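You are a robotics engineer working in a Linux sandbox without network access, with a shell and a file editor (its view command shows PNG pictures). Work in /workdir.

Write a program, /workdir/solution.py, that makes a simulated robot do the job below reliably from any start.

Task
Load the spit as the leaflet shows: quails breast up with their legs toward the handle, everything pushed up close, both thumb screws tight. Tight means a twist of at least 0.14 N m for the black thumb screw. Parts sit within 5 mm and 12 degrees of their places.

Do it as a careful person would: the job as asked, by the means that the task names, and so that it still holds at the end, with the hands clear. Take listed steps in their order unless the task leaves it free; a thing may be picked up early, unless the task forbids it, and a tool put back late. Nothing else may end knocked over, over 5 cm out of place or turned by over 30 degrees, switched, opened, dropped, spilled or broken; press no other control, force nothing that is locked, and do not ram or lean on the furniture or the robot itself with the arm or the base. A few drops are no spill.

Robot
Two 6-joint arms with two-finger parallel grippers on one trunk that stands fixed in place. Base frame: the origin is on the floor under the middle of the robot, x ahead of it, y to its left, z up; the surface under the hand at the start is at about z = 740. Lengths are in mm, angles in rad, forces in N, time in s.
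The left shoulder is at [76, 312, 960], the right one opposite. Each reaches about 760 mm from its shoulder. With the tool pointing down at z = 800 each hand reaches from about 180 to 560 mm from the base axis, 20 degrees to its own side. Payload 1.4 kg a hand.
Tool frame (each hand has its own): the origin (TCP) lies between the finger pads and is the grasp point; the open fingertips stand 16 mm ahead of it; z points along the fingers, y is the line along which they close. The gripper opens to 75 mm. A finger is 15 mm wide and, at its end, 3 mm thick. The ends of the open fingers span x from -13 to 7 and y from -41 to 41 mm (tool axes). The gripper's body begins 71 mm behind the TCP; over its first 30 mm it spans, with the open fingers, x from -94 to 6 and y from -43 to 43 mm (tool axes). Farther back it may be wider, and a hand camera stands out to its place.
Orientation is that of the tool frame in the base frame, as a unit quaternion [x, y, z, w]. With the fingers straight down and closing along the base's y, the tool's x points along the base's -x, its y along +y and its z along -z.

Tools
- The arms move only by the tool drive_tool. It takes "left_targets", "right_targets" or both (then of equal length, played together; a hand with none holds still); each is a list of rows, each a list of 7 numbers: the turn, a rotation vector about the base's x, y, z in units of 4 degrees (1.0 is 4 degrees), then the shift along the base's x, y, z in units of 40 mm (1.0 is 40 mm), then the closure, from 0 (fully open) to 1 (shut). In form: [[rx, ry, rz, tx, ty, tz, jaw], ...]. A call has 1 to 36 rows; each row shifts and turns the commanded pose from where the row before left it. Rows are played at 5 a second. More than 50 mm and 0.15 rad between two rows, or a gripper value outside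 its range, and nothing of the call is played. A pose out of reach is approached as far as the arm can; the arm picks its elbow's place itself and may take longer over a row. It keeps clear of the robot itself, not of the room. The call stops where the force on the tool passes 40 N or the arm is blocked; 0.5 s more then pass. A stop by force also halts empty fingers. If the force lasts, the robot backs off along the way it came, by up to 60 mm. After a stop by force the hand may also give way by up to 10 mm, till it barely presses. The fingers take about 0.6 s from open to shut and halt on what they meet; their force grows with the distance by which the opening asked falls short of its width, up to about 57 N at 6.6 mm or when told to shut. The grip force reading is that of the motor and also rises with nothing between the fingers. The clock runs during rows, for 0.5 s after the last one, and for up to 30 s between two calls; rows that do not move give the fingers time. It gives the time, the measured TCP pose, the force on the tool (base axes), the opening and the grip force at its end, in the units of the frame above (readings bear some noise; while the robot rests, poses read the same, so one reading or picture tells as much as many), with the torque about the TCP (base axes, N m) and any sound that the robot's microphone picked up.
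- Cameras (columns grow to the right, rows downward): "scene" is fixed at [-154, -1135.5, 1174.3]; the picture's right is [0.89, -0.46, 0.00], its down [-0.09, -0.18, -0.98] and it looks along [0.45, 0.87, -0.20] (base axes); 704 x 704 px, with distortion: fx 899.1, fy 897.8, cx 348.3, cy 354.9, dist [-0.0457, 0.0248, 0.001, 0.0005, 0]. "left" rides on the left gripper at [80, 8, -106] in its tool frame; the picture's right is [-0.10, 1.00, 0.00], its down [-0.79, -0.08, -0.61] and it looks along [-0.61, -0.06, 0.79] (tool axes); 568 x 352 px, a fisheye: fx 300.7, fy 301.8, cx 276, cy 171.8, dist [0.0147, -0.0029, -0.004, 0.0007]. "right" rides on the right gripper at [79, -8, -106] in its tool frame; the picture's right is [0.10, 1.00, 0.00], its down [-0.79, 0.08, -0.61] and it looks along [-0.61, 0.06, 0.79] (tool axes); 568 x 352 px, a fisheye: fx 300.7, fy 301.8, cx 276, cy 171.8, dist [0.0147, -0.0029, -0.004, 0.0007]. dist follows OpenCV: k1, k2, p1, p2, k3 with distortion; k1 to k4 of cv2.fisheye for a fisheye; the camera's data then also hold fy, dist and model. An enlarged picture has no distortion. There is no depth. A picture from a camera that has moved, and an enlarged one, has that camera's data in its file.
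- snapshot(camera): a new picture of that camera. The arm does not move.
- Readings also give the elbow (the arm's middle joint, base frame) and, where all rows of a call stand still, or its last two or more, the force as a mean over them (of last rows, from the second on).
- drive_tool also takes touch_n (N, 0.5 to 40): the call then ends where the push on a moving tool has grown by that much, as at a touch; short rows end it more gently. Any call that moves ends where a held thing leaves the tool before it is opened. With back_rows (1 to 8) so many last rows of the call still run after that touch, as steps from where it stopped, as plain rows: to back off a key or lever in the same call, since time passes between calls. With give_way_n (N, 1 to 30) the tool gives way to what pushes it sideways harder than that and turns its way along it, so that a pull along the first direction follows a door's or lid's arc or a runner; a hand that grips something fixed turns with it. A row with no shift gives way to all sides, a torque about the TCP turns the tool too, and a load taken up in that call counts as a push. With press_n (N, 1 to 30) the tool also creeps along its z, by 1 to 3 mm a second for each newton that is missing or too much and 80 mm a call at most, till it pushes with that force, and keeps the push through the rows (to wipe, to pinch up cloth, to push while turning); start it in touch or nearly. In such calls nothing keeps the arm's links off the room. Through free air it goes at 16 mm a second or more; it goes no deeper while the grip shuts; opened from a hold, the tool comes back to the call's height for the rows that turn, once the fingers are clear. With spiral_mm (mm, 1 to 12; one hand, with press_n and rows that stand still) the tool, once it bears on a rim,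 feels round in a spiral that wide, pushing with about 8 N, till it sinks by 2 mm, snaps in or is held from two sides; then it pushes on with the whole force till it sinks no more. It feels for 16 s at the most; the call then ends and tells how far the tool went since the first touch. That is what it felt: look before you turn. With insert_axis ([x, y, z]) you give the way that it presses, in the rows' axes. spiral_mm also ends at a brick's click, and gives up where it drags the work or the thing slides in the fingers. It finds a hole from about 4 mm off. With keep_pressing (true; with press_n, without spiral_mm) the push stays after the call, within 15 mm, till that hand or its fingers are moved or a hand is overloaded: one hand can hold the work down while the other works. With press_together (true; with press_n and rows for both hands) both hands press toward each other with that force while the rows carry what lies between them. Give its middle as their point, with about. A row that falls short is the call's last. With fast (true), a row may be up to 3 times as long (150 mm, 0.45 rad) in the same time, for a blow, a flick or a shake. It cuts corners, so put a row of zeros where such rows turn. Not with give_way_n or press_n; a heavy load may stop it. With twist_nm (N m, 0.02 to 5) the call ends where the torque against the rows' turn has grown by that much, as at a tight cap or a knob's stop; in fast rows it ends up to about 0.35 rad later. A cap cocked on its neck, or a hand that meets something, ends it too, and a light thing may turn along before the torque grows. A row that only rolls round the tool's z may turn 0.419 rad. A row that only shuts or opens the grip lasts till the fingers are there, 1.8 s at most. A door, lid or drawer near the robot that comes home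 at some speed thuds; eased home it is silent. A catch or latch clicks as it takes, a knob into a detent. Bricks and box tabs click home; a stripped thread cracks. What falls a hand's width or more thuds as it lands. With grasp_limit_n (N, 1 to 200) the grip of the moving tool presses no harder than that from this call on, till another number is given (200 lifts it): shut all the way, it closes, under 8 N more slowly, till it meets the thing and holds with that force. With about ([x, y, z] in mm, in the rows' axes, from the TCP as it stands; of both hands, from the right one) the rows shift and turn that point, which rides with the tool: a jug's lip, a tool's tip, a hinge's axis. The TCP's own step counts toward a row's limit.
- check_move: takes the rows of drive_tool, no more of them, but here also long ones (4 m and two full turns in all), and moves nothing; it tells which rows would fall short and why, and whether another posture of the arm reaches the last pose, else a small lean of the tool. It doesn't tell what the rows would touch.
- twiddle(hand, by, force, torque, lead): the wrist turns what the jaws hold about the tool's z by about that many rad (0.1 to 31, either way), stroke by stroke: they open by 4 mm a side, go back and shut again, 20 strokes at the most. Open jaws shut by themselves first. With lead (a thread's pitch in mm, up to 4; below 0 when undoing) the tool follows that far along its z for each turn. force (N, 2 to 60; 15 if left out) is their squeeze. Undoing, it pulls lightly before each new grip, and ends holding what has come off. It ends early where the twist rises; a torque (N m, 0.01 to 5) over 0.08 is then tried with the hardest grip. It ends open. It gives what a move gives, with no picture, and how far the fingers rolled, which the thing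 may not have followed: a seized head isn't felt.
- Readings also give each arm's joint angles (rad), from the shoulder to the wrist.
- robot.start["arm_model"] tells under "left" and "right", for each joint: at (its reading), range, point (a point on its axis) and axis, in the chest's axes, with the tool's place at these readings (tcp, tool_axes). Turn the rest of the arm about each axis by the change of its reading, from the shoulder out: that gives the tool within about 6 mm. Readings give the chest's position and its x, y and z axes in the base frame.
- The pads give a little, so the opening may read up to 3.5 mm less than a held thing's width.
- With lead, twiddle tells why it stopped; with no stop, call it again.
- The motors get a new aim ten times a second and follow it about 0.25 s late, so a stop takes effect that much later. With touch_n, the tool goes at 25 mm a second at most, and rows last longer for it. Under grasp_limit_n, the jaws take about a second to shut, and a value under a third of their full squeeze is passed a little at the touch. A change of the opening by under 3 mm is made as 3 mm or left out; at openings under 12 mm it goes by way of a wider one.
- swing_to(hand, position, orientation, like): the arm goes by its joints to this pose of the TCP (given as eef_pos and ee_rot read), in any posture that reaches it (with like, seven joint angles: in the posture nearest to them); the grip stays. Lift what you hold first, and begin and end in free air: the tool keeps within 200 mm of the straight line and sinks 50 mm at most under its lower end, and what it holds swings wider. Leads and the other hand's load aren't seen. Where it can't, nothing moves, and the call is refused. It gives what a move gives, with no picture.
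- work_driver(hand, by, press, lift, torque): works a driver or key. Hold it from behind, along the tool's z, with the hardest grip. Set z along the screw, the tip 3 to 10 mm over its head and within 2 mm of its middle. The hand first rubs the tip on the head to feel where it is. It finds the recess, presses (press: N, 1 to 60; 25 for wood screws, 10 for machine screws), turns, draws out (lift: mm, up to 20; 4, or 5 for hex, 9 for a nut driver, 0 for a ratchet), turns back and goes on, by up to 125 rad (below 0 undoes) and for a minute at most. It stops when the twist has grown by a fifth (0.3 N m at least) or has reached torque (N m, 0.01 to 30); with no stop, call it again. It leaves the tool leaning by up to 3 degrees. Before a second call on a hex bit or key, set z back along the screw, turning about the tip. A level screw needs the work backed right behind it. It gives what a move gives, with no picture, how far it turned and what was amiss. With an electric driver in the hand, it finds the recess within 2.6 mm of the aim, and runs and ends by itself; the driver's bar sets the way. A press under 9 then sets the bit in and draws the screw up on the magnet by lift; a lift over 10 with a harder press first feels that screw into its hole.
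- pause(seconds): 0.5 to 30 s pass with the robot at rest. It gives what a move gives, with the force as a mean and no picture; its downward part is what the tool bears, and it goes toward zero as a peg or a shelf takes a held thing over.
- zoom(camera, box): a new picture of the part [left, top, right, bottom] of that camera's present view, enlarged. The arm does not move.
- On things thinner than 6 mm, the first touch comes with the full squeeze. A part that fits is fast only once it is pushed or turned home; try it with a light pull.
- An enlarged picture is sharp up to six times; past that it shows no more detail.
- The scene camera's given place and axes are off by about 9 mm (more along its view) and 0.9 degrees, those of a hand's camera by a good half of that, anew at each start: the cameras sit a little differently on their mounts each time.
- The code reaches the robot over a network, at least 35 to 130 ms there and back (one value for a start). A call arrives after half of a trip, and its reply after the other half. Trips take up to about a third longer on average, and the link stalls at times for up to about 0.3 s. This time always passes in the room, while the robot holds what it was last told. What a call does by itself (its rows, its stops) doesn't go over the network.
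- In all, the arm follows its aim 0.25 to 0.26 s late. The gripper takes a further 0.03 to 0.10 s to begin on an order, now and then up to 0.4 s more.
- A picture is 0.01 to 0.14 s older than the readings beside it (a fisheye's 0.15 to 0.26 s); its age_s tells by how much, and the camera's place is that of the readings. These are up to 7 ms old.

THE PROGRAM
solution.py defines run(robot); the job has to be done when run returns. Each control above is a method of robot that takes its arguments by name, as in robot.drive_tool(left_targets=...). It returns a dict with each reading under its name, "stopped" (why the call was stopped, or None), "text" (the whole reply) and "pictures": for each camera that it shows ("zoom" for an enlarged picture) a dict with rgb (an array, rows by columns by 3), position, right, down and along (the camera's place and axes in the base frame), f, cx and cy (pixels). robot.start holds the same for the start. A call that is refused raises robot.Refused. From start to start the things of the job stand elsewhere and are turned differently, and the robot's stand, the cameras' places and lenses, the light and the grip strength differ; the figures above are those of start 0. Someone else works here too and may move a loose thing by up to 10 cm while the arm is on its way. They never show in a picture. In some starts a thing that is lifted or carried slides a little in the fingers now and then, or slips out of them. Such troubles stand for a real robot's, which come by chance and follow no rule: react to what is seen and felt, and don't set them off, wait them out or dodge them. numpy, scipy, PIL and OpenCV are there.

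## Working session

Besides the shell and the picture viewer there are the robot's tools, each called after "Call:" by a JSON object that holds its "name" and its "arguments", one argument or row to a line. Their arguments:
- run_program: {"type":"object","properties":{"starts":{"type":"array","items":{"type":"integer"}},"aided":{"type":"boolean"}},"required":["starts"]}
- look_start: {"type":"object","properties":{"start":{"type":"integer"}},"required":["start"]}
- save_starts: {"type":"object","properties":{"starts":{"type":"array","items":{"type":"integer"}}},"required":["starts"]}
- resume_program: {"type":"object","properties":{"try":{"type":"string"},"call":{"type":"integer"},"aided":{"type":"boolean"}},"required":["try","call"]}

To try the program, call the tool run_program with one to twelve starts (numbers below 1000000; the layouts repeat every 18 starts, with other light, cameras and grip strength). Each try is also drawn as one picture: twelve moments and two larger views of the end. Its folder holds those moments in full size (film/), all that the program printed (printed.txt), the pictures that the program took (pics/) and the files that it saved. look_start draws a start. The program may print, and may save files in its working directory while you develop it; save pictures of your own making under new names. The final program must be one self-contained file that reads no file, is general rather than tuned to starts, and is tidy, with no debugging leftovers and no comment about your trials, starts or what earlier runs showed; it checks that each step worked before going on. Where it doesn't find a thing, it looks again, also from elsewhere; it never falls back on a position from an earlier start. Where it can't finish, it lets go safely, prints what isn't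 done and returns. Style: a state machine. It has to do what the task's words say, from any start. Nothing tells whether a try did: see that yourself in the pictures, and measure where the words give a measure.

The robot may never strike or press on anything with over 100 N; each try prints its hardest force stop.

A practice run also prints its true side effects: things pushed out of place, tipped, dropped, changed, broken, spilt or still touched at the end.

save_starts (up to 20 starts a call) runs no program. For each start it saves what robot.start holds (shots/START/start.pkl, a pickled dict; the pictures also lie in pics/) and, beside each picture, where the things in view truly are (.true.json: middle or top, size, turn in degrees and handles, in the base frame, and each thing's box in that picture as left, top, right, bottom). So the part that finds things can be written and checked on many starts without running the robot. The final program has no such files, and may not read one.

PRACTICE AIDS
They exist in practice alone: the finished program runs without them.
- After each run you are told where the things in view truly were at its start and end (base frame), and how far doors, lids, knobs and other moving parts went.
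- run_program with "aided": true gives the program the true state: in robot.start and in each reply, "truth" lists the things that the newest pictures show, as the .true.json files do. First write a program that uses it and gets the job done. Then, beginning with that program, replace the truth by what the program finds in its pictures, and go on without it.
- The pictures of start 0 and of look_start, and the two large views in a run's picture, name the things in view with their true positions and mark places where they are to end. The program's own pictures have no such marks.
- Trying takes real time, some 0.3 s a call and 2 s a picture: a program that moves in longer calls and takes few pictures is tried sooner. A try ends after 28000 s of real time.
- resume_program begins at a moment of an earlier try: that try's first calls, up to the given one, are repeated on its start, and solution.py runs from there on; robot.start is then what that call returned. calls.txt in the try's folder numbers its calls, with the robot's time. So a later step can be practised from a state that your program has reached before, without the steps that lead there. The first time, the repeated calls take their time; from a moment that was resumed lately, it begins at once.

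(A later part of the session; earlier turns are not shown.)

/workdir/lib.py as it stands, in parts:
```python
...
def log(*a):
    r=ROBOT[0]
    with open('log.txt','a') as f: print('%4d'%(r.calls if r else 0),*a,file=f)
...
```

```bash
cd /workdir && awk '$1>=647 && $1<=850 || $1>=1151 && $1<=1600' runs/048_start1/log.txt | grep -v "fit_at_spot\|take_stock\|CHECK\|best_mount\|fit_on_rod" | sed "s/\['_run_module_as_main', '_run_code', '<module>', //" | cut -c1-170
```

```text
 647 STATE clear quail
 647 STATE fetch quail
 655   observe quail 0.81 [337.8 -390.3 767.1] y-90.1 r[0.1 -0.5 0.4] d[0.3 1.2 1.7] TRUE [340, -388, 771] y-90 t0
 655   observe quail 0.37 [336.6 -377.7 770.3] y97.6 r[0.0 -0.2 7.7] d[12.6 1.2 3.4] TRUE [340, -388, 771] y-90 t0
 658   take quail 0.72 [340.3 -390.6 767.2] y-90.4 r[0.0 0.4 -0.3] d[0.3 2.6 0.1] TRUE [340, -388, 771] y-90 t0
 664   took right quail 54.2 [-4.0 0.0 7.0] x[-57.3 0.0 0.0] z[0.0 0.0 -57.3]
 667   check_hold quail 0.68 [335.8 -389.6 784.5] y-89.8 r[-0.7 -0.5 0.6] d[1.2 -0.6 -3.0] TRUE [337, -387, 790] y-90 t1
 668 STATE mount quail
 669 !! drive_tool {'stopped': 'stopped in row 8 (right hand): the held thing left the tool; the commanded pose is now the measured one'}
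 670 TROUBLE Missing the quail has slipped out of the right hand ['mount', 'thread', 'go', 'travel', 'followed', 'follow']
 670 STATE recover quail
 684   observe quail 0.19 [478.0 -291.6 755.3] y-77.6 r[0.1 0.1 11.8] d[-6.1 6.7 -6.2] TRUE [480, -322, 767] y-91 t106
 684   observe quail 0.24 [483.3 -322.3 758.9] y104.5 r[0.4 7.0 1.4] d[-0.1 -0.7 6.7] TRUE [480, -322, 767] y-91 t106
 684 TROUBLE Missing the quail is not where it was 'recover', 'observe']
 699   identify 5 [478.0 -326.0] 1 0.56 quail [472.0 -322.4 769.6] x[-0.7 -56.3 10.8] z[55.3 -3.5 -14.7] TRUE [480, -322, 767] y-91 t106
 700 STATE clear quail
 706   observe quail 0.52 [472.0 -322.9 772.5] y-90.7 r[-0.1 0.3 -1.2] d[1.0 -2.7 -0.6] TRUE [480, -322, 767] y-91 t106
 706   observe quail 0.29 [475.8 -313.5 766.4] y91.1 r[-1.5 1.4 -1.3] d[10.6 -2.8 4.6] TRUE [480, -322, 767] y-91 t106
 706   transfer right c1.4 [-3.3 -6.8 4.6] x[-57.0 -6.1 -0.8] z[-6.2 56.5 7.3] to [365.0 10.0 767.0] x[-26.6 50.7 0.0] z[-50.7 -26.6 0.0] 2.1s
 710   take quail 0.53 [473.3 -320.5 770.5] y-90.7 r[0.2 -0.2 0.6] d[-2.8 1.0 1.5] TRUE [480, -322, 767] y-91 t106
 715   took right quail 48.5 [-3.3 -6.8 4.6] x[-57.0 -6.1 -0.8] z[-6.2 56.5 7.3]
 717 !! drive_tool {'stopped': 'stopped in row 8 (right hand): the held thing left the tool; the commanded pose is now the measured one'}
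 718 TROUBLE Missing the quail has slipped out of the right hand ['clear', 'transfer', 'put_down', 'go', 'travel', 'followed', 'follow']
 718 STATE recover quail
 732   observe quail 0.16 [469.6 -280.0 765.6] y-86.1 r[0.3 17.5 -0.6] d[7.4 1.4 6.9] TRUE [477, -311, 767] y-89 t106
 732   observe quail 0.19 [479.7 -280.3 762.6] y70.5 r[1.5 -0.2 0.6] d[2.7 -2.3 3.7] TRUE [477, -311, 767] y-89 t106
 732 TROUBLE Missing the quail is not where it was 'recover', 'observe']
 747   identify 5 [472.0 -296.0] 1 0.52 quail [469.1 -311.1 769.6] x[0.7 -56.4 10.4] z[55.4 -2.0 -14.5] TRUE [477, -311, 767] y-89 t106
 748 STATE clear quail
 754   observe quail 0.58 [469.6 -310.8 770.3] y-89.0 r[-1.6 -0.2 -0.3] d[-0.1 -0.8 0.3] TRUE [477, -311, 767] y-89 t106
 754   observe quail 0.27 [467.1 -300.1 769.7] y86.3 r[-1.1 -4.5 1.2] d[10.7 0.8 -2.6] TRUE [477, -311, 767] y-89 t106
 754   transfer right c1.4 [-3.4 -6.8 4.5] x[-57.1 -4.9 -0.7] z[-5.0 56.4 8.5] to [365.0 10.0 767.0] x[-28.2 49.9 0.0] z[-49.9 -28.2 0.0] 1.6s
 758   take quail 0.49 [470.0 -312.4 770.2] y-88.8 r[0.4 -0.4 0.6] d[1.5 0.2 0.5] TRUE [477, -311, 767] y-89 t106
 762   took right quail 48.5 [-3.4 -6.8 4.5] x[-57.1 -4.9 -0.7] z[-5.0 56.4 8.5]
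 771   slide right 6.6/9.0 r[-0.3 0.0 -0.0] d[-0.4 -0.7 0.0] 48.5
 771   let_go quail [229.8 -120.8 -55.0] x[-50.0 -28.0 -0.2] z[28.0 -50.0 0.2]
 781   observe quail 0.30 [363.3 0.3 763.4] y108.9 r[-5.4 10.6 -0.7] d[-6.8 3.6 4.9] TRUE [358, -4, 767] y121 t106
 781   observe quail 0.27 [363.2 -7.5 757.2] y-79.8 r[-3.7 -1.2 -7.2] d[3.2 2.6 -3.7] TRUE [358, -4, 767] y121 t106
 781 TROUBLE Missing the quail is not where it was 'clear', 'transfer', 'observe']
 781 TROUBLE Missing the quail is not where it was put 'clear', 'transfer']
 782 STATE recover quail
 791   observe quail 0.31 [358.8 0.0 770.8] y118.4 r[-0.9 1.0 0.9] d[-4.8 -3.8 9.0] TRUE [358, -4, 767] y121 t106
 791   observe quail 0.22 [365.9 -2.1 768.9] y-62.6 r[0.0 -9.5 -0.0] d[6.1 -3.2 -1.8] TRUE [358, -4, 767] y121 t106
 791 TROUBLE Missing the quail is not where it was 'recover', 'observe']
 806   identify 5 [354.0 22.0] 1 0.54 quail [357.9 -1.7 769.2] x[-28.4 48.8 10.1] z[-49.2 -25.7 -14.0] TRUE [358, -4, 767] y121 t106
 806   identify 3 [398.0 -90.0] 1 0.00 quail [376.6 -115.9 745.4] x[-2.1 -57.3 -0.1] z[-0.1 -0.1 57.3] TRUE [355, -137, 771] y-89 t0
 806   identify 3 [396.0 -122.0] 1 0.00 quail [369.4 -111.5 752.7] x[12.6 55.9 -0.7] z[55.6 -12.5 6.0] TRUE [355, -137, 771] y-89 t0
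 806   identify 3 [368.0 -78.0] 1 0.00 quail [363.8 -95.5 753.7] x[33.4 46.6 0.4] z[-0.3 -0.2 57.3] TRUE [355, -137, 771] y-89 t0
 817   identify 3 [357.9 -1.7] 1 0.38 quail [359.6 -2.1 773.6] x[-29.8 48.9 3.4] z[-48.6 -29.0 -8.8] TRUE [358, -4, 767] y121 t106
 818 STATE clear quail
 818 STATE fetch quail
 825   observe quail 0.74 [351.8 -138.3 764.7] y-89.5 r[-0.5 -0.6 0.4] d[-0.2 1.5 -0.7] TRUE [355, -137, 771] y-89 t0
 825   observe quail 0.33 [354.9 -131.4 767.7] y83.2 r[0.3 0.2 -7.3] d[6.9 -3.2 3.0] TRUE [355, -137, 771] y-89 t0
 828   take quail 0.86 [352.2 -137.0 765.0] y-89.4 r[0.7 -0.1 0.1] d[-1.3 0.5 0.3] TRUE [355, -137, 771] y-89 t0
 831   took right quail 54.0 [-4.0 0.0 7.0] x[57.3 0.0 0.0] z[0.0 0.0 -57.3]
 834   check_hold quail 0.37 [354.4 -132.4 787.3] y-102.2 r[0.1 0.6 -12.9] d[-4.3 3.5 0.3] TRUE [355, -129, 771] y-90 t1
 835 STATE mount quail
 839   check_hold quail 0.39 [480.4 -260.2 820.7] y-89.0 r[-0.4 -0.3 0.7] d[-0.4 -3.9 -0.5] TRUE [485, -262, 803] y-78 t19
 839   rod_error [1.2 0.0 -0.2]
 843   slide right 31.6/32.0 r[0.2 0.0 -0.3] d[-0.1 -0.0 -1.4] 51.8
 845 !! drive_tool {'stopped': 'stopped in row 7 (right hand): the held thing left the tool; the commanded pose is now the measured one'}
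 846 TROUBLE Missing the quail has slipped out of the right hand ['mount', 'thread', 'slide', 'followed', 'follow']
 846 STATE recover quail
1151 STATE clear quail
1151 STATE fetch quail
1159   observe quail 0.48 [358.4 -0.4 769.7] y117.4 r[-4.4 4.2 -1.1] d[1.8 3.9 0.8] TRUE [358, -4, 767] y121 t106
1159   observe quail 0.27 [362.0 -12.0 768.8] y-69.8 r[5.3 -6.8 2.6] d[12.0 0.6 2.0] TRUE [358, -4, 767] y121 t106
1159   transfer right c3.0 [-7.8 -13.1 10.0] x[-55.2 14.3 -5.3] z[15.2 51.8 -19.2] to [575.0 -165.0 762.2] x[49.6 -28.7 0.0] z[15.0 25.9 48.8] 1.8s
1163   take quail 0.44 [355.5 -2.7 768.4] y122.2 r[0.2 -4.8 -0.7] d[-0.8 0.4 3.8] TRUE [358, -4, 767] y121 t106
1169   took right quail 50.6 [-7.8 -13.1 10.0] x[-55.2 14.3 -5.3] z[15.2 51.8 -19.2]
1174   settle miss 5.1 r[0.2 -0.7 -0.2] d[3.0 -0.4 3.9] put_down
1178   slide right -2.9/9.0 r[0.2 -0.6 -0.1] d[2.5 0.1 0.0] 44.2
1178   let_go quail [404.4 91.9 -50.1] x[28.8 49.5 0.4] z[-25.7 14.6 49.1]
1189   observe quail 0.24 [583.0 -152.2 766.7] y-29.2 r[-0.2 -0.0 1.0] d[-2.0 13.5 5.2] TRUE [584, -145, 770] y-24 t62
1189   observe quail 0.20 [573.1 -151.6 778.9] y151.3 r[-1.2 -6.5 -1.2] d[6.3 2.4 1.2] TRUE [584, -145, 770] y-24 t62
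1189 TROUBLE Missing the quail is not where it was 'fetch', 'transfer', 'observe']
1189 TROUBLE Missing the quail is not where it was put 'fetch', 'transfer']
1190 STATE recover quail
1199   observe quail 0.25 [584.1 -151.4 766.3] y-30.2 r[0.2 0.0 0.0] d[-1.5 14.7 4.8] TRUE [584, -145, 770] y-24 t62
1199   observe quail 0.25 [575.5 -144.3 773.5] y150.4 r[-0.5 -0.4 -1.5] d[6.4 0.7 -1.2] TRUE [584, -145, 770] y-24 t62
1199 TROUBLE Missing the quail is not where it was 'recover', 'observe']
1214   identify 3 [510.0 -126.0] 1 0.21 quail [501.0 -121.6 777.6] x[4.7 -57.1 -1.2] z[56.5 4.8 -8.4] TRUE [584, -145, 770] y-24 t62
1214   identify 3 [510.0 -148.0] 1 0.23 quail [541.2 -134.0 759.8] x[-55.2 15.5 0.4] z[15.5 55.1 3.5] TRUE [584, -145, 770] y-24 t62
1214   identify 3 [510.0 -170.0] 1 0.19 quail [500.5 -153.8 776.3] x[2.1 -57.3 0.2] z[57.3 2.1 -1.1] TRUE [584, -145, 770] y-24 t62
1223   identify 3 [548.0 -164.0] 1 0.28 quail [578.6 -152.9 768.7] x[52.2 -23.1 5.4] z[23.1 52.4 1.6] TRUE [584, -145, 770] y-24 t62
1232   identify 3 [582.0 -142.0] 1 0.29 quail [580.2 -143.6 775.0] x[50.0 -27.9 0.5] z[-0.2 -1.4 -57.3] TRUE [584, -145, 770] y-24 t62
1241   identify 3 [598.0 -182.0] 1 0.34 quail [583.6 -145.6 764.0] x[48.6 -30.3 0.9] z[-1.1 0.1 57.3] TRUE [584, -145, 770] y-24 t62
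1250   identify 3 [622.0 -150.0] 1 0.26 quail [583.8 -144.9 757.6] x[44.4 -36.2 -0.1] z[-0.1 -0.2 57.3] TRUE [584, -145, 770] y-24 t62
1259   identify 3 [546.0 -140.0] 1 0.29 quail [551.1 -119.4 765.2] x[-38.8 42.1 -0.3] z[-0.1 0.4 57.3] TRUE [584, -145, 770] y-24 t62
1268   identify 3 [512.0 -104.0] 1 0.17 quail [538.5 -115.1 768.3] x[-29.1 49.3 2.0] z[49.4 29.0 1.6] TRUE [584, -145, 770] y-24 t62
1277   identify 3 [510.0 -148.0] 1 0.24 quail [539.4 -142.5 774.8] x[-57.1 5.0 1.0] z[5.0 57.0 2.5] TRUE [584, -145, 770] y-24 t62
1278 STATE search quail
1370   identify 7 [592.0 -134.0] 1 0.47 quail [577.6 -152.5 770.1] x[51.1 -25.8 -2.0] z[25.2 48.7 16.7] TRUE [584, -145, 770] y-24 t62
1370   identify 3 [516.0 274.0] 1 0.00 quail [501.2 288.8 753.9] x[27.5 50.3 -0.1] z[0.1 0.1 57.3] TRUE [491, 147, 824] y-90 t0
1370   identify 3 [508.0 140.0] 1 0.58 quail [525.0 122.4 781.2] x[17.2 -54.6 0.8] z[-0.2 -0.9 -57.3] TRUE [491, 147, 824] y-90 t0
1381   identify 3 [525.0 122.4] 1 0.23 quail [495.5 147.8 777.9] x[-2.0 57.3 -0.0] z[-57.2 -2.0 -1.9] TRUE [491, 147, 824] y-90 t0
1391   identify 3 [577.6 -152.5] 1 0.36 quail [581.2 -149.9 766.5] x[52.0 -24.0 -1.5] z[23.9 51.2 9.6] TRUE [584, -145, 770] y-24 t62
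1400   identify 3 [570.0 -100.0] 1 0.24 quail [575.9 -108.1 786.9] x[34.5 45.8 0.3] z[-2.7 2.3 -57.2] TRUE [584, -145, 770] y-24 t62
1409   identify 3 [294.0 -358.0] 1 0.23 quail [308.9 -344.8 756.4] x[-16.0 -55.0 -1.3] z[54.6 -15.8 -7.4] TRUE [584, -145, 770] y-24 t62
1419   identify 3 [530.0 194.0] 1 0.00 quail [514.7 217.4 757.7] x[-3.8 -57.2 -0.7] z[-56.9 3.7 5.2] TRUE [491, 147, 824] y-90 t0
1426   rod_error [-0.4 -0.0 -0.3]
1426   rod_error [1.5 0.0 0.0]
1426 TROUBLE Missing the quail is not seen on the rod ['_run_code', '<module>', 'search', 'seek_on_rod', 'measure_on_rod']
1432   rod_error [0.2 0.0 0.2]
1432   rod_error [1.2 0.0 0.0]
1432 TROUBLE Missing the quail is not seen on the rod ['_run_code', '<module>', 'search', 'seek_on_rod', 'measure_on_rod']
1438   rod_error [0.4 0.0 0.3]
1438   rod_error [1.0 0.0 0.0]
1438 TROUBLE Missing the quail is not seen on the rod ['_run_code', '<module>', 'search', 'seek_on_rod', 'measure_on_rod']
1444   rod_error [0.4 0.0 0.3]
1444   rod_error [2.0 0.0 0.1]
1444 TROUBLE Missing the quail is not seen on the rod ['_run_code', '<module>', 'search', 'seek_on_rod', 'measure_on_rod']
1444 TROUBLE Missing the quail is not on the rod 'search', 'seek_on_rod']
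1445 STATE recover quail
1445 STATE search quail
1537   identify 7 [592.0 -136.0] 1 0.56 quail [577.6 -151.1 770.2] x[52.4 -22.9 -3.4] z[21.7 45.8 26.7] TRUE [584, -145, 770] y-24 t62
1537   identify 3 [516.0 276.0] 1 0.00 quail [502.4 276.3 746.4] x[26.8 50.7 -0.1] z[-0.0 0.1 57.3] TRUE [491, 147, 824] y-90 t0
1537   identify 3 [504.0 140.0] 1 0.49 quail [533.0 132.3 765.5] x[5.2 -57.0 1.5] z[-57.1 -5.2 -0.0] TRUE [491, 147, 824] y-90 t0
1549   identify 3 [577.6 -151.1] 1 0.32 quail [582.8 -151.1 772.1] x[53.1 -21.5 0.8] z[21.5 53.1 -2.2] TRUE [584, -145, 770] y-24 t62
1559   identify 3 [533.0 132.3] 1 0.18 quail [500.6 124.0 767.1] x[4.8 -57.1 0.0] z[0.1 0.0 57.3] TRUE [491, 147, 824] y-90 t0
1569   identify 3 [574.0 -100.0] 1 0.25 quail [584.6 -110.1 782.0] x[37.7 43.1 1.0] z[-1.6 2.7 -57.2] TRUE [584, -145, 770] y-24 t62
1578   identify 3 [344.0 -78.0] 1 0.24 quail [348.1 -92.0 759.9] x[56.6 8.6 1.5] z[-8.7 56.3 6.2] TRUE [491, 39, 824] y-92 t0
1587   identify 3 [298.0 -416.0] 1 0.29 quail [312.0 -403.4 749.7] x[-8.3 -56.7 -0.8] z[-56.7 8.3 -2.1] TRUE [584, -145, 770] y-24 t62
1593   rod_error [0.4 0.0 0.3]
1593   rod_error [1.2 0.0 0.0]
1593 TROUBLE Missing the quail is not seen on the rod ['_run_code', '<module>', 'search', 'seek_on_rod', 'measure_on_rod']
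1599   rod_error [-0.2 -0.0 -0.2]
1599   rod_error [1.7 0.0 0.0]
1599 TROUBLE Missing the quail is not seen on the rod ['_run_code', '<module>', 'search', 'seek_on_rod', 'measure_on_rod']
```

```bash
cd /workdir && cat > S <<'EOF'
#!/bin/bash
awk -v a=$3 -v b=$4 '$1>=a && $1<=b' /workdir/runs/$1_start$2/log.txt | grep -v "fit_at_spot\|take_stock\|CHECK\|best_mount\|fit_on_rod\|rod_error\|wrong way${6:+\|$6}" | sed "s/\['_run_module_as_main', '_run_code', '<module>', //; s/; the commanded pose is now the measured one//" | cut -c1-${5:-160}
EOF
chmod +x S; grep "TROUBLE\|STATE.*screw" runs/048_start13/log.txt | cut -c1-80 | tr '\n' ';'; cat src/l_screws.py
```

```text
 367 TROUBLE Missing not found: double fork ['_run_module_as_main', '_run_code',; 630 TROUBLE Missing the end fork has slipped out of the left hand ['fetch', 'tr;1485 STATE review screw;1506 STATE fetch screw;1526 STATE set_screw screw;1745 STATE turn_screw screw;1768 TROUBLE Trouble the fingers do not get round the knob ['_run_module_as_main;1768 STATE recover screw;1781 STATE turn_screw screw;1963 TROUBLE Trouble the screw is not all the way in ['_run_module_as_main', '_r;1964 STATE recover screw;1975 STATE turn_screw screw;2013 STATE close_up screw;2041 STATE close_up screw;2049 STATE fetch screw;2079 TROUBLE Missing the screw is not where it was ['_run_module_as_main', '_run;2079 TROUBLE Missing the screw is not where it was put ['_run_module_as_main', ';2080 STATE recover screw;2089 TROUBLE Missing the screw is not where it was ['_run_module_as_main', '_run;2115 STATE clear screw;2115 STATE fetch screw;2162 STATE set_screw screw;2187 STATE turn_screw screw;2363 TROUBLE Trouble the fingers do not get round the knob ['_run_module_as_main;2363 STATE recover screw;2376 TROUBLE Missing the screw does not stand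 in its boss ['_run_module_as_main';2392 STATE clear screw;2392 STATE fetch screw;2398 TROUBLE Missing the screw is not where it was ['_run_module_as_main', '_run;2399 STATE recover screw;2408 TROUBLE Missing the screw is not where it was ['_run_module_as_main', '_run;2446 TROUBLE Trouble the right arm does not get to where it is sent ['<module>',;2476 TROUBLE Trouble the left hand finds no place to look from ['<module>', 'rec;2477 STATE search screw;2589 STATE clear screw;2589 STATE fetch screw;2595 TROUBLE Trouble no hand gets at the screw ['_run_module_as_main', '_run_cod;2596 STATE recover screw;2606 STATE clear screw;2606 STATE fetch screw;2612 TROUBLE Trouble no hand gets at the screw ['_run_module_as_main', '_run_cod;2613 STATE recover screw;2624 STATE clear screw;2624 STATE fetch screw;2630 TROUBLE Trouble no hand gets at the screw ['_run_module_as_main', '_run_cod;2631 STATE recover screw;2641 STATE clear screw;2641 STATE fetch screw;2641 TROUBLE Trouble the left hand finds no place to look from ['<module>', 'fet;2641 STATE recover screw;2641 TROUBLE Trouble the left hand finds no place to look from ['<module>', 'rec;2641 STATE recover screw;2641 TROUBLE Trouble the left hand finds no place to look from ['<module>', 'rec;

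# ---------------------------------------------------------------------------
# The thumb screws
# ---------------------------------------------------------------------------
LEAD_IN, THREAD_TRAVEL, PITCH = 3.5, 4.7, 0.8
TIGHT_HEIGHT = BOSS_TOP + SCREW_REACH - LEAD_IN - THREAD_TRAVEL
TWIST = 0.25  # N m, well over the 0.14 that count as tight
AZIMUTHS = np.arange(-16, 16) * np.pi / 16


class Screwer(Loader):
    """Standing the thumb screws in the end forks' bosses and turning them tight."""

    def screw_mounts(self, world, fork):
        kind, mounts = kind_of("screw"), []
        for arm, option in itertools.product(self.arms, kind.mounts):
            if self.best_azimuth(world, arm, fork, option)[0] < 4:
                mounts += [Mount(arm, option._replace(T=inverse(flip) @ option.T), flip) for flip in kind.alike]
        return mounts

    def best_azimuth(self, world, arm, fork, option):
        """The cost of standing a screw in the fork's boss from the best side, and that side."""
        knob, skip = apply(fork.T, (0, 0, BOSS_TOP + SCREW_REACH)), (fork, arm.held)
        low, high = ([grip_cost(world, arm, standing(knob + lift * EZ, azimuth), option, skip) for azimuth in AZIMUTHS]
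                     for lift in (-LEAD_IN, 16))
        costs = np.maximum(low, np.maximum(np.roll(high, 2), np.roll(high, -2)))
        return costs.min(), AZIMUTHS[costs.argmin()]

    def find_boss(self, fork, arm, views, screws, spread):
        """The top of an end fork's boss, from views taken by the hand that held its screw at the poses in screws."""
        for view, T in zip(self.world.screen(views, fork.place, 40, [fork, arm.held]), screws):
            view.screens.append(Thing("screw", SCREW, T))
        T, found = locate(fork.name, [fork.T], grid([4, 2, 2], 1.0) @ fork.T[:3, :3].T, views, spread)
        if found < 0.3:
            raise Trouble("the end fork's boss is not seen")
        return apply(T, BOSS_TOP * EZ)

    def hover(self, arm, fork, flip):
        """Looks at the boss from three sides; returns the tool's pose that has the held screw's tip on its top."""
        cost, azimuth = self.best_azimuth(self.world, arm, fork, Grip(flip @ arm.grasp, arm.width, 0))
        if not np.isfinite(cost):
            raise Trouble("the screw is not held well for the boss")
        top, views, screws = apply(fork.T, BOSS_TOP * EZ), [], []
        for swing in (0.4, -0.4, 0.0):
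            self.go(arm, standing(top + (SCREW_REACH + 16) * EZ, azimuth + swing) @ flip @ arm.grasp)
            views.append(arm.zoom(top, 80))
            screws.append(arm.held_pose)
        top = self.find_boss(fork, arm, views, screws, (0.05, 0.01, 0.05, 3, 2, 2))
        self.check_hold(arm, SCREW_REACH * EX)
        return standing(top + SCREW_REACH * EZ, azimuth) @ flip @ arm.grasp

    def insert(self, arm, fork, flip):
        """Feels for the hole with the held screw; tells whether the screw stands in it.

        The hand's camera tells well how far to the side the hole lies, so the tip seeks along the line of sight."""
        aim = self.hover(arm, fork, flip)
        tip, top = apply(inverse(arm.grasp), SCREW_REACH * EX), apply(aim @ inverse(arm.grasp), SCREW_REACH * EX)
        away = unit((top - (aim @ arm.mount)[:3, 3]) * [1, 1, 0])
        across, rims, sides = np.cross(EZ, away), [top[2]], [0.0]

        def depth():
            return np.percentile(rims, 60) - apply(arm.tool, tip)[2]

        for ahead in (0, -1.3, 1.3, 0, -2.6, 2.6, -0.7, 0.7):
            start = shifted(aim, (np.percentile(rims, 60) - top[2] + 3) * EZ + ahead * away + np.mean(sides[-3:]) * across)
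            arm.glide(start, 5)
            arm.settle(start, 0.6, 5, [EZ])
            arm.slide(start, -EZ, LEAD_IN + 5, 1.5, 3)
            if 1.2 < depth() < LEAD_IN:
                arm.slide(arm.tool, -EZ, LEAD_IN + 2.5 - depth(), 3.0, 3)
            view = self.check_hold(arm, SCREW_REACH * EX)
            seen = apply(arm.held_pose, SCREW_REACH * EX)
            miss = self.find_boss(fork, arm, [view], [arm.held_pose], (0.04, 0.01, 0.03, 2, 1.5, 2)) - seen
            sunk = miss @ np.cross(across, unit(view.eye - seen))
            if depth() > 2.2 and depth() + sunk > 4.6 and abs(miss @ across) < 1.8:
                return True
            rims.append(apply(arm.tool, tip)[2])
            sides.append((apply(arm.tool, tip) + miss - top) @ across)
            arm.glide(shifted(arm.tool, (3 + max(depth(), 0)) * EZ), 4)
        return False

    def measure_screw(self, screw, fork):
        """Looks at a screw in its boss and returns how deep its tip is in."""
        views = self.views_of(screw, 3)
        T, found = locate("screw", [screw.T], grid([12, 8, 6], 1.0) @ self.rod.T[:3, :3].T, views, (0.01, 0.1, 0.1, 3, 3, 3))
        if found < kind_of("screw").sure:
            raise Missing("the screw does not stand in its boss")
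        screw.put(T)
        guess = shifted(fork.T, self.along * (self.along @ (apply(T, SCREW_REACH * EX) - fork.place)))
        self.world.screen(views, fork.place, 40, [fork])
        T, found = locate(fork.name, [guess], grid([4, 2, 2], 1.0) @ fork.T[:3, :3].T, views, (0.08, 0.02, 0.05, 3, 2, 2))
        if found > 0.3:
            fork.put(T)
        return BOSS_TOP - apply(inverse(fork.T) @ screw.T, SCREW_REACH * EX)[2]

    def best_swing(self, screw, fork):
        """The arm, the grip and the azimuths of the longest clear stroke round the knob."""
        strokes = []
        for arm, tilt in itertools.product(self.arms, (0.15, 0.3, 0.5, 0.7, 0.9, 1.1)):
            option, run = knob_grip(tilt)._replace(spare=12), []
            for azimuth in np.r_[AZIMUTHS[::-1], AZIMUTHS[::-1] - 2 * np.pi]:
                T = standing(screw.place - 2 * EZ, azimuth)
                run = run + [azimuth] if grip_cost(self.world, arm, T, option, (screw, fork)) < 3 else []
                strokes.append((min(len(run), 15) - 4 * tilt, len(strokes), arm, option, run[-15:]))
        _, _, arm, option, run = max(strokes)
        if len(run) < 4:
            raise Trouble("no hand can turn the screw")
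        return arm, option, run[0], run[-1]

    def turn_knob(self, screw, fork, undo=False):
        """Turns a screw stroke by stroke until it twice holds against the twist, or undoes it by one stroke.

        While it turns, the hand bears toward the stand, so that it does not draw the fork away from its seat."""
        arm, option, first, last = self.best_swing(screw, fork)
        first, last = (last, first) if undo else (first, last)
        knob, middle, travel, held_up = screw.place - 1.5 * self.along, (first + last) / 2, 0.0, []

        def arc(start, end, step, bias=0.0):
            path = [arm.reach(standing(knob - bias * self.along, start + (end - start) * share) @ option.T, 0.0)
                    for share in eased(abs(end - start) / step)]
            return [q for q in path if q is not None]

        def azimuth():
            y = arm.tool[:3, 1]
            return middle + (np.arctan2(-y[0], y[1]) - middle + np.pi) % (2 * np.pi) - np.pi

        self.use(arm, option.width + option.spare)
        self.go(arm, backed(standing(knob, first) @ option.T, APPROACH))
        arm.glide(standing(knob, first) @ option.T, 8)
        for _ in range(60):
            if arm.settle(standing(knob, first) @ option.T, 1.0, 4, [EZ]) > 3.5:
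                raise self.world.failure(standing(knob, first) @ option.T, "the fingers do not get round the knob")
            arm.set_fingers(0, grasp_limit_n=float(np.clip(30 + 10 * (travel - THREAD_TRAVEL - 1), 30, 50)))
            if abs(arm.width + 1 - option.width) > 3:
                raise Trouble("the fingers missed the screw's knob")
            end, step = (max(last, first - 0.8), 0.05) if any(held_up[-3:]) else (last, 0.1)
            arm.follow(arc(first, end, step, 4.0) + arc(end, end, step), np.zeros(6), twist_nm=1.0 if undo else TWIST)
            held_up.append("torque grew" in (arm.stopped or ""))
            travel += PITCH * (first - azimuth()) / (2 * np.pi)
            knob[2] = max(screw.place[2] - travel, min(screw.place[2], fork.place[2] + TIGHT_HEIGHT))
            arm.set_fingers(option.width + option.spare)
            arm.keep_in_step()
            if sum(held_up[-4:]) == 2 or undo:
                break
            arm.follow(arc(azimuth(), first, 0.125))
        screw.put(pose(screw.T[:3, :3], np.r_[screw.place[:2], knob[2]]))
        arm.withdraw(-35 * arm.tool[:3, 2])
        return sum(held_up[-4:]) == 2
```

```bash
cd /workdir && ./S 048 13 1526 1560 150; echo ...;  ./S 048 13 1561 1745 130 "check_hold\|find_boss" | awk '/slide/{printf "%s ",$4} /boss/{printf "%s ",$0; print ""}' | cut -c1-100 | tail -22; ./S 048 13 1738 2050 170
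```

```text
1526 STATE set_screw screw
1526   azimuth (np.float64(0.7411961344325433), np.float64(0.7853981633974483))
1535   find_boss end fork 0.63 [590.7 303.1 816.9] y-89.7 r[0.1 0.1 0.1] d[-2.3 1.2 -1.6] TRUE [590, 288, 824] y-90 t0
1535   boss [590.5 303.0 837.9] tip [591.3 299.1 854.2] tool [584.0 292.5 891.7]
1536   check_hold screw 0.57 [591.1 299.4 888.0] y-132.0 r[0.1 -0.2 -0.1] d[0.2 -0.2 0.1] TRUE [594, 301, 873] y-65 t11
1546   slide left -0.0/8.5 r[-0.1 -0.5 -0.0] d[1.6 -0.3 0.3] 23.5
1548   check_hold screw 0.56 [592.0 302.8 875.4] y-36.0 r[0.1 -0.2 0.0] d[-0.1 -0.2 0.0] TRUE [597, 307, 861] y-64 t10
1548   find_boss end fork 0.46 [589.6 304.8 818.6] y-89.9 r[-0.8 0.0 -0.1] d[-4.0 0.2 0.2] TRUE [591, 287, 825] y-90 t5
1548   boss [589.8 304.7 839.6] tip [592.3 302.6 841.4] tool [585.2 295.5 878.9]
...
4.5/8.5 0.7/4.7 1568   boss [589.6 303.9 839.4] tip [589.5 302.9 838.3] tool [582.8 295.7 875.8] 
1.1/8.5 1582   boss [588.3 304.0 838.5] tip [591.3 305.6 840.6] tool [585.2 298.6 878.3] 
3.2/8.5 1594   boss [588.4 303.6 839.2] tip [589.8 303.7 840.4] tool [583.9 297.0 878.3] 
5.2/8.5 1.6/4.3 1614   boss [590.1 304.6 839.2] tip [593.4 301.7 841.2] tool [587.1 294.3 876.2] 
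6.5/8.5 1.7/2.6 1631   boss [587.6 301.7 839.4] tip [594.0 306.1 838.2] tool [588.3 298.6 873.3] 
5.5/8.5 0.7/4.1 1650   boss [588.4 304.0 839.8] tip [594.7 303.5 839.9] tool [588.5 295.8 874.8] 
4.6/8.5 1665   boss [589.0 301.4 841.0] tip [592.1 302.9 840.7] tool [586.3 295.2 875.7] 
1675   boss [591.2 298.7 837.6] tip [592.0 301.9 860.3] tool [583.5 307.3 895.2] 
0.8/8.5 1684   boss [590.2 299.3 839.6] tip [593.5 299.4 840.1] tool [584.8 304.9 875.0] 
3.6/8.5 1698   boss [589.4 300.4 841.6] tip [592.5 299.9 838.0] tool [584.1 305.9 874.6] 
1.1/8.5 1709   boss [589.9 299.3 839.6] tip [594.8 297.9 840.6] tool [586.3 304.5 876.8] 
2.5/8.5 1724   boss [589.3 299.5 840.8] tip [592.1 297.8 839.9] tool [583.7 304.4 876.2] 
5.9/8.5 0.1/3.3 1741   boss [589.3 300.2 840.9] tip [589.9 299.3 836.5] tool [581.8 306.2 872.8] 
1739   slide left 0.1/3.3 r[0.0 0.0 0.0] d[0.0 0.0 0.1] 23.5
1741   check_hold screw 0.70 [590.6 299.5 870.5] y-162.3 r[0.2 -0.2 0.4] d[0.0 0.1 -0.3] TRUE [593, 300, 857] y-150 t5
1741   find_boss end fork 0.62 [589.2 300.3 819.9] y-90.4 r[-0.7 0.1 -0.6] d[0.5 -0.3 1.4] TRUE [591, 284, 824] y-90 t4
1741   boss [589.3 300.2 840.9] tip [589.9 299.3 836.5] tool [581.8 306.2 872.8]
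1741   let_go screw [36.3 1.2 52.0] x[0.4 -1.2 -57.3] z[-41.1 -39.9 0.6]
1745 STATE turn_screw screw
1756   measure_screw screw 0.66 [589.3 298.0 869.6] y154.0 r[-0.0 -0.7 -0.7] d[1.0 1.9 -0.1] TRUE [590, 302, 857] y-149 t0
1756   measure_screw end fork 0.67 [588.9 298.0 819.0] y-90.2 r[-0.5 -0.0 -0.4] d[0.4 -0.5 0.6] TRUE [590, 284, 824] y-90 t0
1756   sunk 4.5 [589.3 298.0 869.6] x[-1.2 0.6 -57.3] z[-39.8 41.2 1.2] [588.9 298.0 819.0] x[-0.2 -57.3 -0.1] z[0.1 -0.1 57.3] TRUE [590, 302, 857] y-149 t0
1756   swing left [-8.4 0.0 7.1] x[36.9 -0.0 43.8] z[43.8 0.0 -36.9] (np.float64(-5.105088062083414), np.float64(-7.461282552275758)) 0.5s
1762   stroke r[0.4 -0.4 -134.7] d[2.6 8.7 2.0] [-7.0 0.0 6.0] 23.8 None
1768   settle miss 4.6 r[0.9 -1.1 0.3] d[3.6 -0.6 6.5] turn_knob
1768 TROUBLE Trouble the fingers do not get round the knob 'turn_screw', 'turn_knob', 'failure']
1768 STATE recover screw
1780   measure_screw screw 0.87 [590.4 300.1 869.2] y170.9 r[-0.0 0.3 0.2] d[0.4 -2.3 0.7] TRUE [590, 303, 857] y79 t0
1780   measure_screw end fork 0.79 [590.1 300.2 818.9] y-90.6 r[0.4 0.1 -0.4] d[-0.0 1.2 -0.2] TRUE [590, 286, 824] y-91 t0
1780   sunk 4.7 [590.4 300.1 869.2] x[-1.1 0.2 -57.3] z[-39.8 41.2 0.9] [590.1 300.2 818.9] x[-0.6 -57.3 -0.2] z[-0.3 -0.2 57.3] TRUE [590, 303, 857] y79 t0
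1781 STATE turn_screw screw
1790   measure_screw screw 0.91 [589.8 298.4 866.7] y160.2 r[-0.0 -0.3 -0.1] d[2.5 1.6 -0.9] TRUE [590, 303, 857] y79 t0
1790   measure_screw end fork 0.67 [589.0 298.5 815.8] y-90.9 r[-1.1 -0.1 -0.3] d[0.2 -1.1 -3.0] TRUE [590, 286, 824] y-91 t0
1790   sunk 4.2 [589.8 298.4 866.7] x[-1.3 0.5 -57.3] z[-39.8 41.2 1.2] [589.0 298.5 815.8] x[-0.9 -57.3 -0.2] z[0.8 -0.2 57.3] TRUE [590, 303, 857] y79 t0
1790   swing left [-9.7 0.0 5.3] x[27.5 -0.0 50.3] z[50.3 0.0 -27.5] (np.float64(-5.497787143782138), np.float64(-7.264933011426397)) 0.2s
1797   stroke r[-0.2 -0.3 -100.2] d[2.1 5.8 2.2] [-8.0 -2.0 3.0] 24.1 None
1803   settle miss 1.8 r[-0.0 0.4 -0.0] d[-1.1 -1.3 0.2] turn_knob
1805   stroke r[-0.3 -0.2 -100.3] d[1.3 6.2 1.8] [-8.0 1.0 3.0] 24.1 None
1812   settle miss 2.4 r[-0.4 -0.6 0.0] d[2.0 0.1 2.7] turn_knob
1814   stroke r[0.2 -0.8 -100.6] d[-0.3 2.7 1.0] [-8.0 -2.0 2.0] 23.5 None
1822   stroke r[0.2 -0.9 -100.4] d[1.3 6.8 1.9] [-3.0 1.0 1.0] 24.1 None
1827   stroke r[-0.2 -0.4 -100.4] d[2.5 4.8 2.8] [-10.0 -1.0 3.0] 24.1 None
1833   stroke r[0.4 -0.8 -100.2] d[0.2 5.0 1.3] [-10.0 3.0 3.0] 23.8 None
1838   stroke r[0.2 -0.8 -100.1] d[1.7 5.2 1.4] [-4.0 1.0 5.0] 23.8 None
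1844   settle miss 1.7 r[-0.2 0.9 0.1] d[-1.0 0.0 -0.7] turn_knob
1846   stroke r[0.2 -1.0 -100.4] d[1.8 6.1 2.2] [-3.0 0.0 3.0] 24.1 None
1851   stroke r[0.4 -0.5 -100.2] d[1.7 4.0 1.3] [-10.0 0.0 0.0] 23.8 None
1858   stroke r[-0.2 -0.5 -99.8] d[2.4 5.8 2.3] [-7.0 1.0 1.0] 23.8 None
1864   stroke r[-0.2 -0.0 -100.3] d[2.8 6.2 3.0] [-3.0 5.0 0.0] 24.1 None
1870   stroke r[0.4 -0.6 -100.7] d[2.0 4.6 2.5] [-3.0 -2.0 5.0] 23.8 None
1874   stroke r[0.2 -0.4 -100.5] d[-0.5 2.6 1.9] [-14.0 -3.0 0.0] 23.8 None
1880   settle miss 2.0 r[-0.4 -0.1 -0.2] d[1.5 -0.0 3.6] turn_knob
1882   stroke r[0.1 -0.8 -99.9] d[0.3 4.9 0.5] [-6.0 1.0 3.0] 24.1 None
1890   stroke r[-0.0 -0.4 -100.3] d[0.5 4.3 1.0] [-6.0 -1.0 1.0] 24.1 None
1896   stroke r[0.4 -0.2 -100.5] d[0.9 3.3 2.3] [-6.0 -4.0 2.0] 23.5 None
1904   stroke r[0.3 -0.7 -100.4] d[0.5 5.5 1.3] [-4.0 2.0 2.0] 23.8 None
1912   stroke r[-0.2 -0.5 -100.5] d[1.8 6.2 1.0] [-8.0 0.0 6.0] 24.1 None
1917   stroke r[0.4 -0.7 -100.3] d[0.0 5.2 0.8] [-7.0 -1.0 2.0] 23.8 None
1925   stroke r[0.4 -0.8 -100.1] d[0.9 6.2 1.9] [-6.0 0.0 3.0] 23.8 None
1931   settle miss 2.8 r[0.7 0.5 0.1] d[-1.5 -1.4 -5.1] turn_knob
1933 !! drive_tool {'stopped': 'stopped in row 14 (left hand): the torque grew by the amount asked'}
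1933   stroke r[-2.6 0.8 -65.6] d[-4.6 8.3 -1.4] [-4.0 3.0 -4.0] 23.5 stopped in row 14 (left hand): the torque grew by the amount asked
1940   settle miss 1.5 r[-0.1 0.6 -0.2] d[-0.2 -1.1 -0.0] turn_knob
1942   stroke r[-0.6 -1.0 -43.4] d[-0.4 4.0 -1.0] [-1.0 1.0 31.0] 23.8 None
1950 !! drive_tool {'stopped': 'stopped in row 5 (left hand): the torque grew by the amount asked'}
1950   stroke r[-0.4 -0.1 -7.6] d[-1.1 1.9 -2.3] [3.0 3.0 18.0] 23.8 stopped in row 5 (left hand): the torque grew by the amount asked
1963   measure_screw screw 0.72 [590.3 299.8 866.9] y170.0 r[0.0 -0.4 0.6] d[-4.3 -1.3 0.8] TRUE [590, 304, 852] y-153 t0
1963   measure_screw end fork 0.51 [591.2 300.8 816.5] y-91.2 r[0.1 0.0 -0.3] d[-0.8 2.1 0.6] TRUE [589, 286, 824] y-94 t0
1963   sunk 4.5 [590.3 299.8 866.9] x[-2.0 0.4 -57.3] z[-39.8 41.2 1.7] [591.2 300.8 816.5] x[-1.2 -57.3 -0.2] z[0.7 -0.2 57.3] TRUE [590, 304, 852] y-153 t0
1963 TROUBLE Trouble the screw is not all the way in 'turn_screw']
1964 STATE recover screw
1974   measure_screw screw 0.71 [589.9 299.7 866.4] y175.5 r[0.0 0.7 -0.3] d[0.5 0.3 0.2] TRUE [590, 304, 852] y-153 t0
1974   measure_screw end fork 0.49 [588.8 299.3 818.3] y-92.3 r[0.7 -0.2 -1.1] d[0.5 -2.4 1.8] TRUE [589, 286, 824] y-94 t0
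1974   sunk 6.9 [589.9 299.7 866.4] x[-1.3 0.1 -57.3] z[-39.8 41.2 1.0] [588.8 299.3 818.3] x[-2.3 -57.3 0.0] z[-0.0 0.0 57.3] TRUE [590, 304, 852] y-153 t0
1975 STATE turn_screw screw
1984   measure_screw screw 0.86 [588.8 299.4 864.7] y167.7 r[-0.0 -0.3 -0.0] d[1.7 1.0 0.5] TRUE [590, 304, 852] y-153 t0
1984   measure_screw end fork 0.66 [588.1 299.4 818.8] y-93.2 r[0.4 -0.2 -0.9] d[0.2 -0.7 0.6] TRUE [589, 286, 824] y-94 t0
1984   sunk 9.1 [588.8 299.4 864.7] x[-1.5 0.3 -57.3] z[-39.8 41.2 1.2] [588.1 299.4 818.8] x[-3.2 -57.2 0.2] z[-0.4 0.2 57.3] TRUE [590, 304, 852] y-153 t0
1984   swing left [-8.4 0.0 7.1] x[36.9 -0.0 43.8] z[43.8 0.0 -36.9] (np.float64(-6.4795348480289485), np.float64(-7.461282552275758)) 0.2s
1993 !! drive_tool {'stopped': 'stopped in row 4 (left hand): the torque grew by the amount asked'}
1993   stroke r[-1.1 0.2 -8.5] d[1.1 -1.2 0.8] [-2.0 1.0 -4.0] 23.8 stopped in row 4 (left hand): the torque grew by the amount asked
1999 !! drive_tool {'stopped': 'stopped in row 6 (left hand): the torque grew by the amount asked'}
1999   stroke r[-1.2 -0.3 -10.7] d[1.8 0.5 0.9] [1.0 2.0 14.0] 23.8 stopped in row 6 (left hand): the torque grew by the amount asked
2012   measure_screw screw 0.67 [587.6 300.6 865.1] y158.9 r[0.0 -1.2 0.3] d[-0.4 0.0 1.8] TRUE [590, 304, 852] y-153 t0
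2012   measure_screw end fork 0.64 [586.8 300.4 819.7] y-93.6 r[-0.2 0.1 -0.4] d[0.9 -1.2 0.9] TRUE [589, 286, 824] y-94 t0
2012   sunk 9.5 [587.6 300.6 865.1] x[-2.5 1.0 -57.2] z[-39.7 41.2 2.5] [586.8 300.4 819.7] x[-3.6 -57.2 0.2] z[-0.3 0.2 57.3] TRUE [590, 304, 852] y-153 t0
2013 STATE close_up screw
2021   on rod handle [431.7 -0.1 0.1] x[57.3 0.0 -0.8] z[0.1 -57.3 1.1] roll 89 TRUE [590, -92, 819] y-90 t90
2028   on rod end fork [34.4 -0.1 0.0] x[57.2 -4.0 0.0] z[-0.0 -0.1 57.3] roll 0 TRUE [589, 286, 824] y-94 t0
2028   best_reach right [56.7 -9.1 11.2] x[-0.0 -49.1 -29.5] z[-12.5 28.7 -48.0] from 440 to 421 goal 421 0.0s
2039   slide right 16.7/18.7 r[-0.9 0.1 -0.4] d[-0.3 -1.1 -0.2] 0.0
2041 STATE close_up screw
2048   on rod handle [430.0 -0.2 0.1] x[57.3 -0.5 -0.4] z[0.4 0.9 57.3] roll -1 TRUE [590, -90, 819] y-91 t90
2049 STATE fetch screw
```

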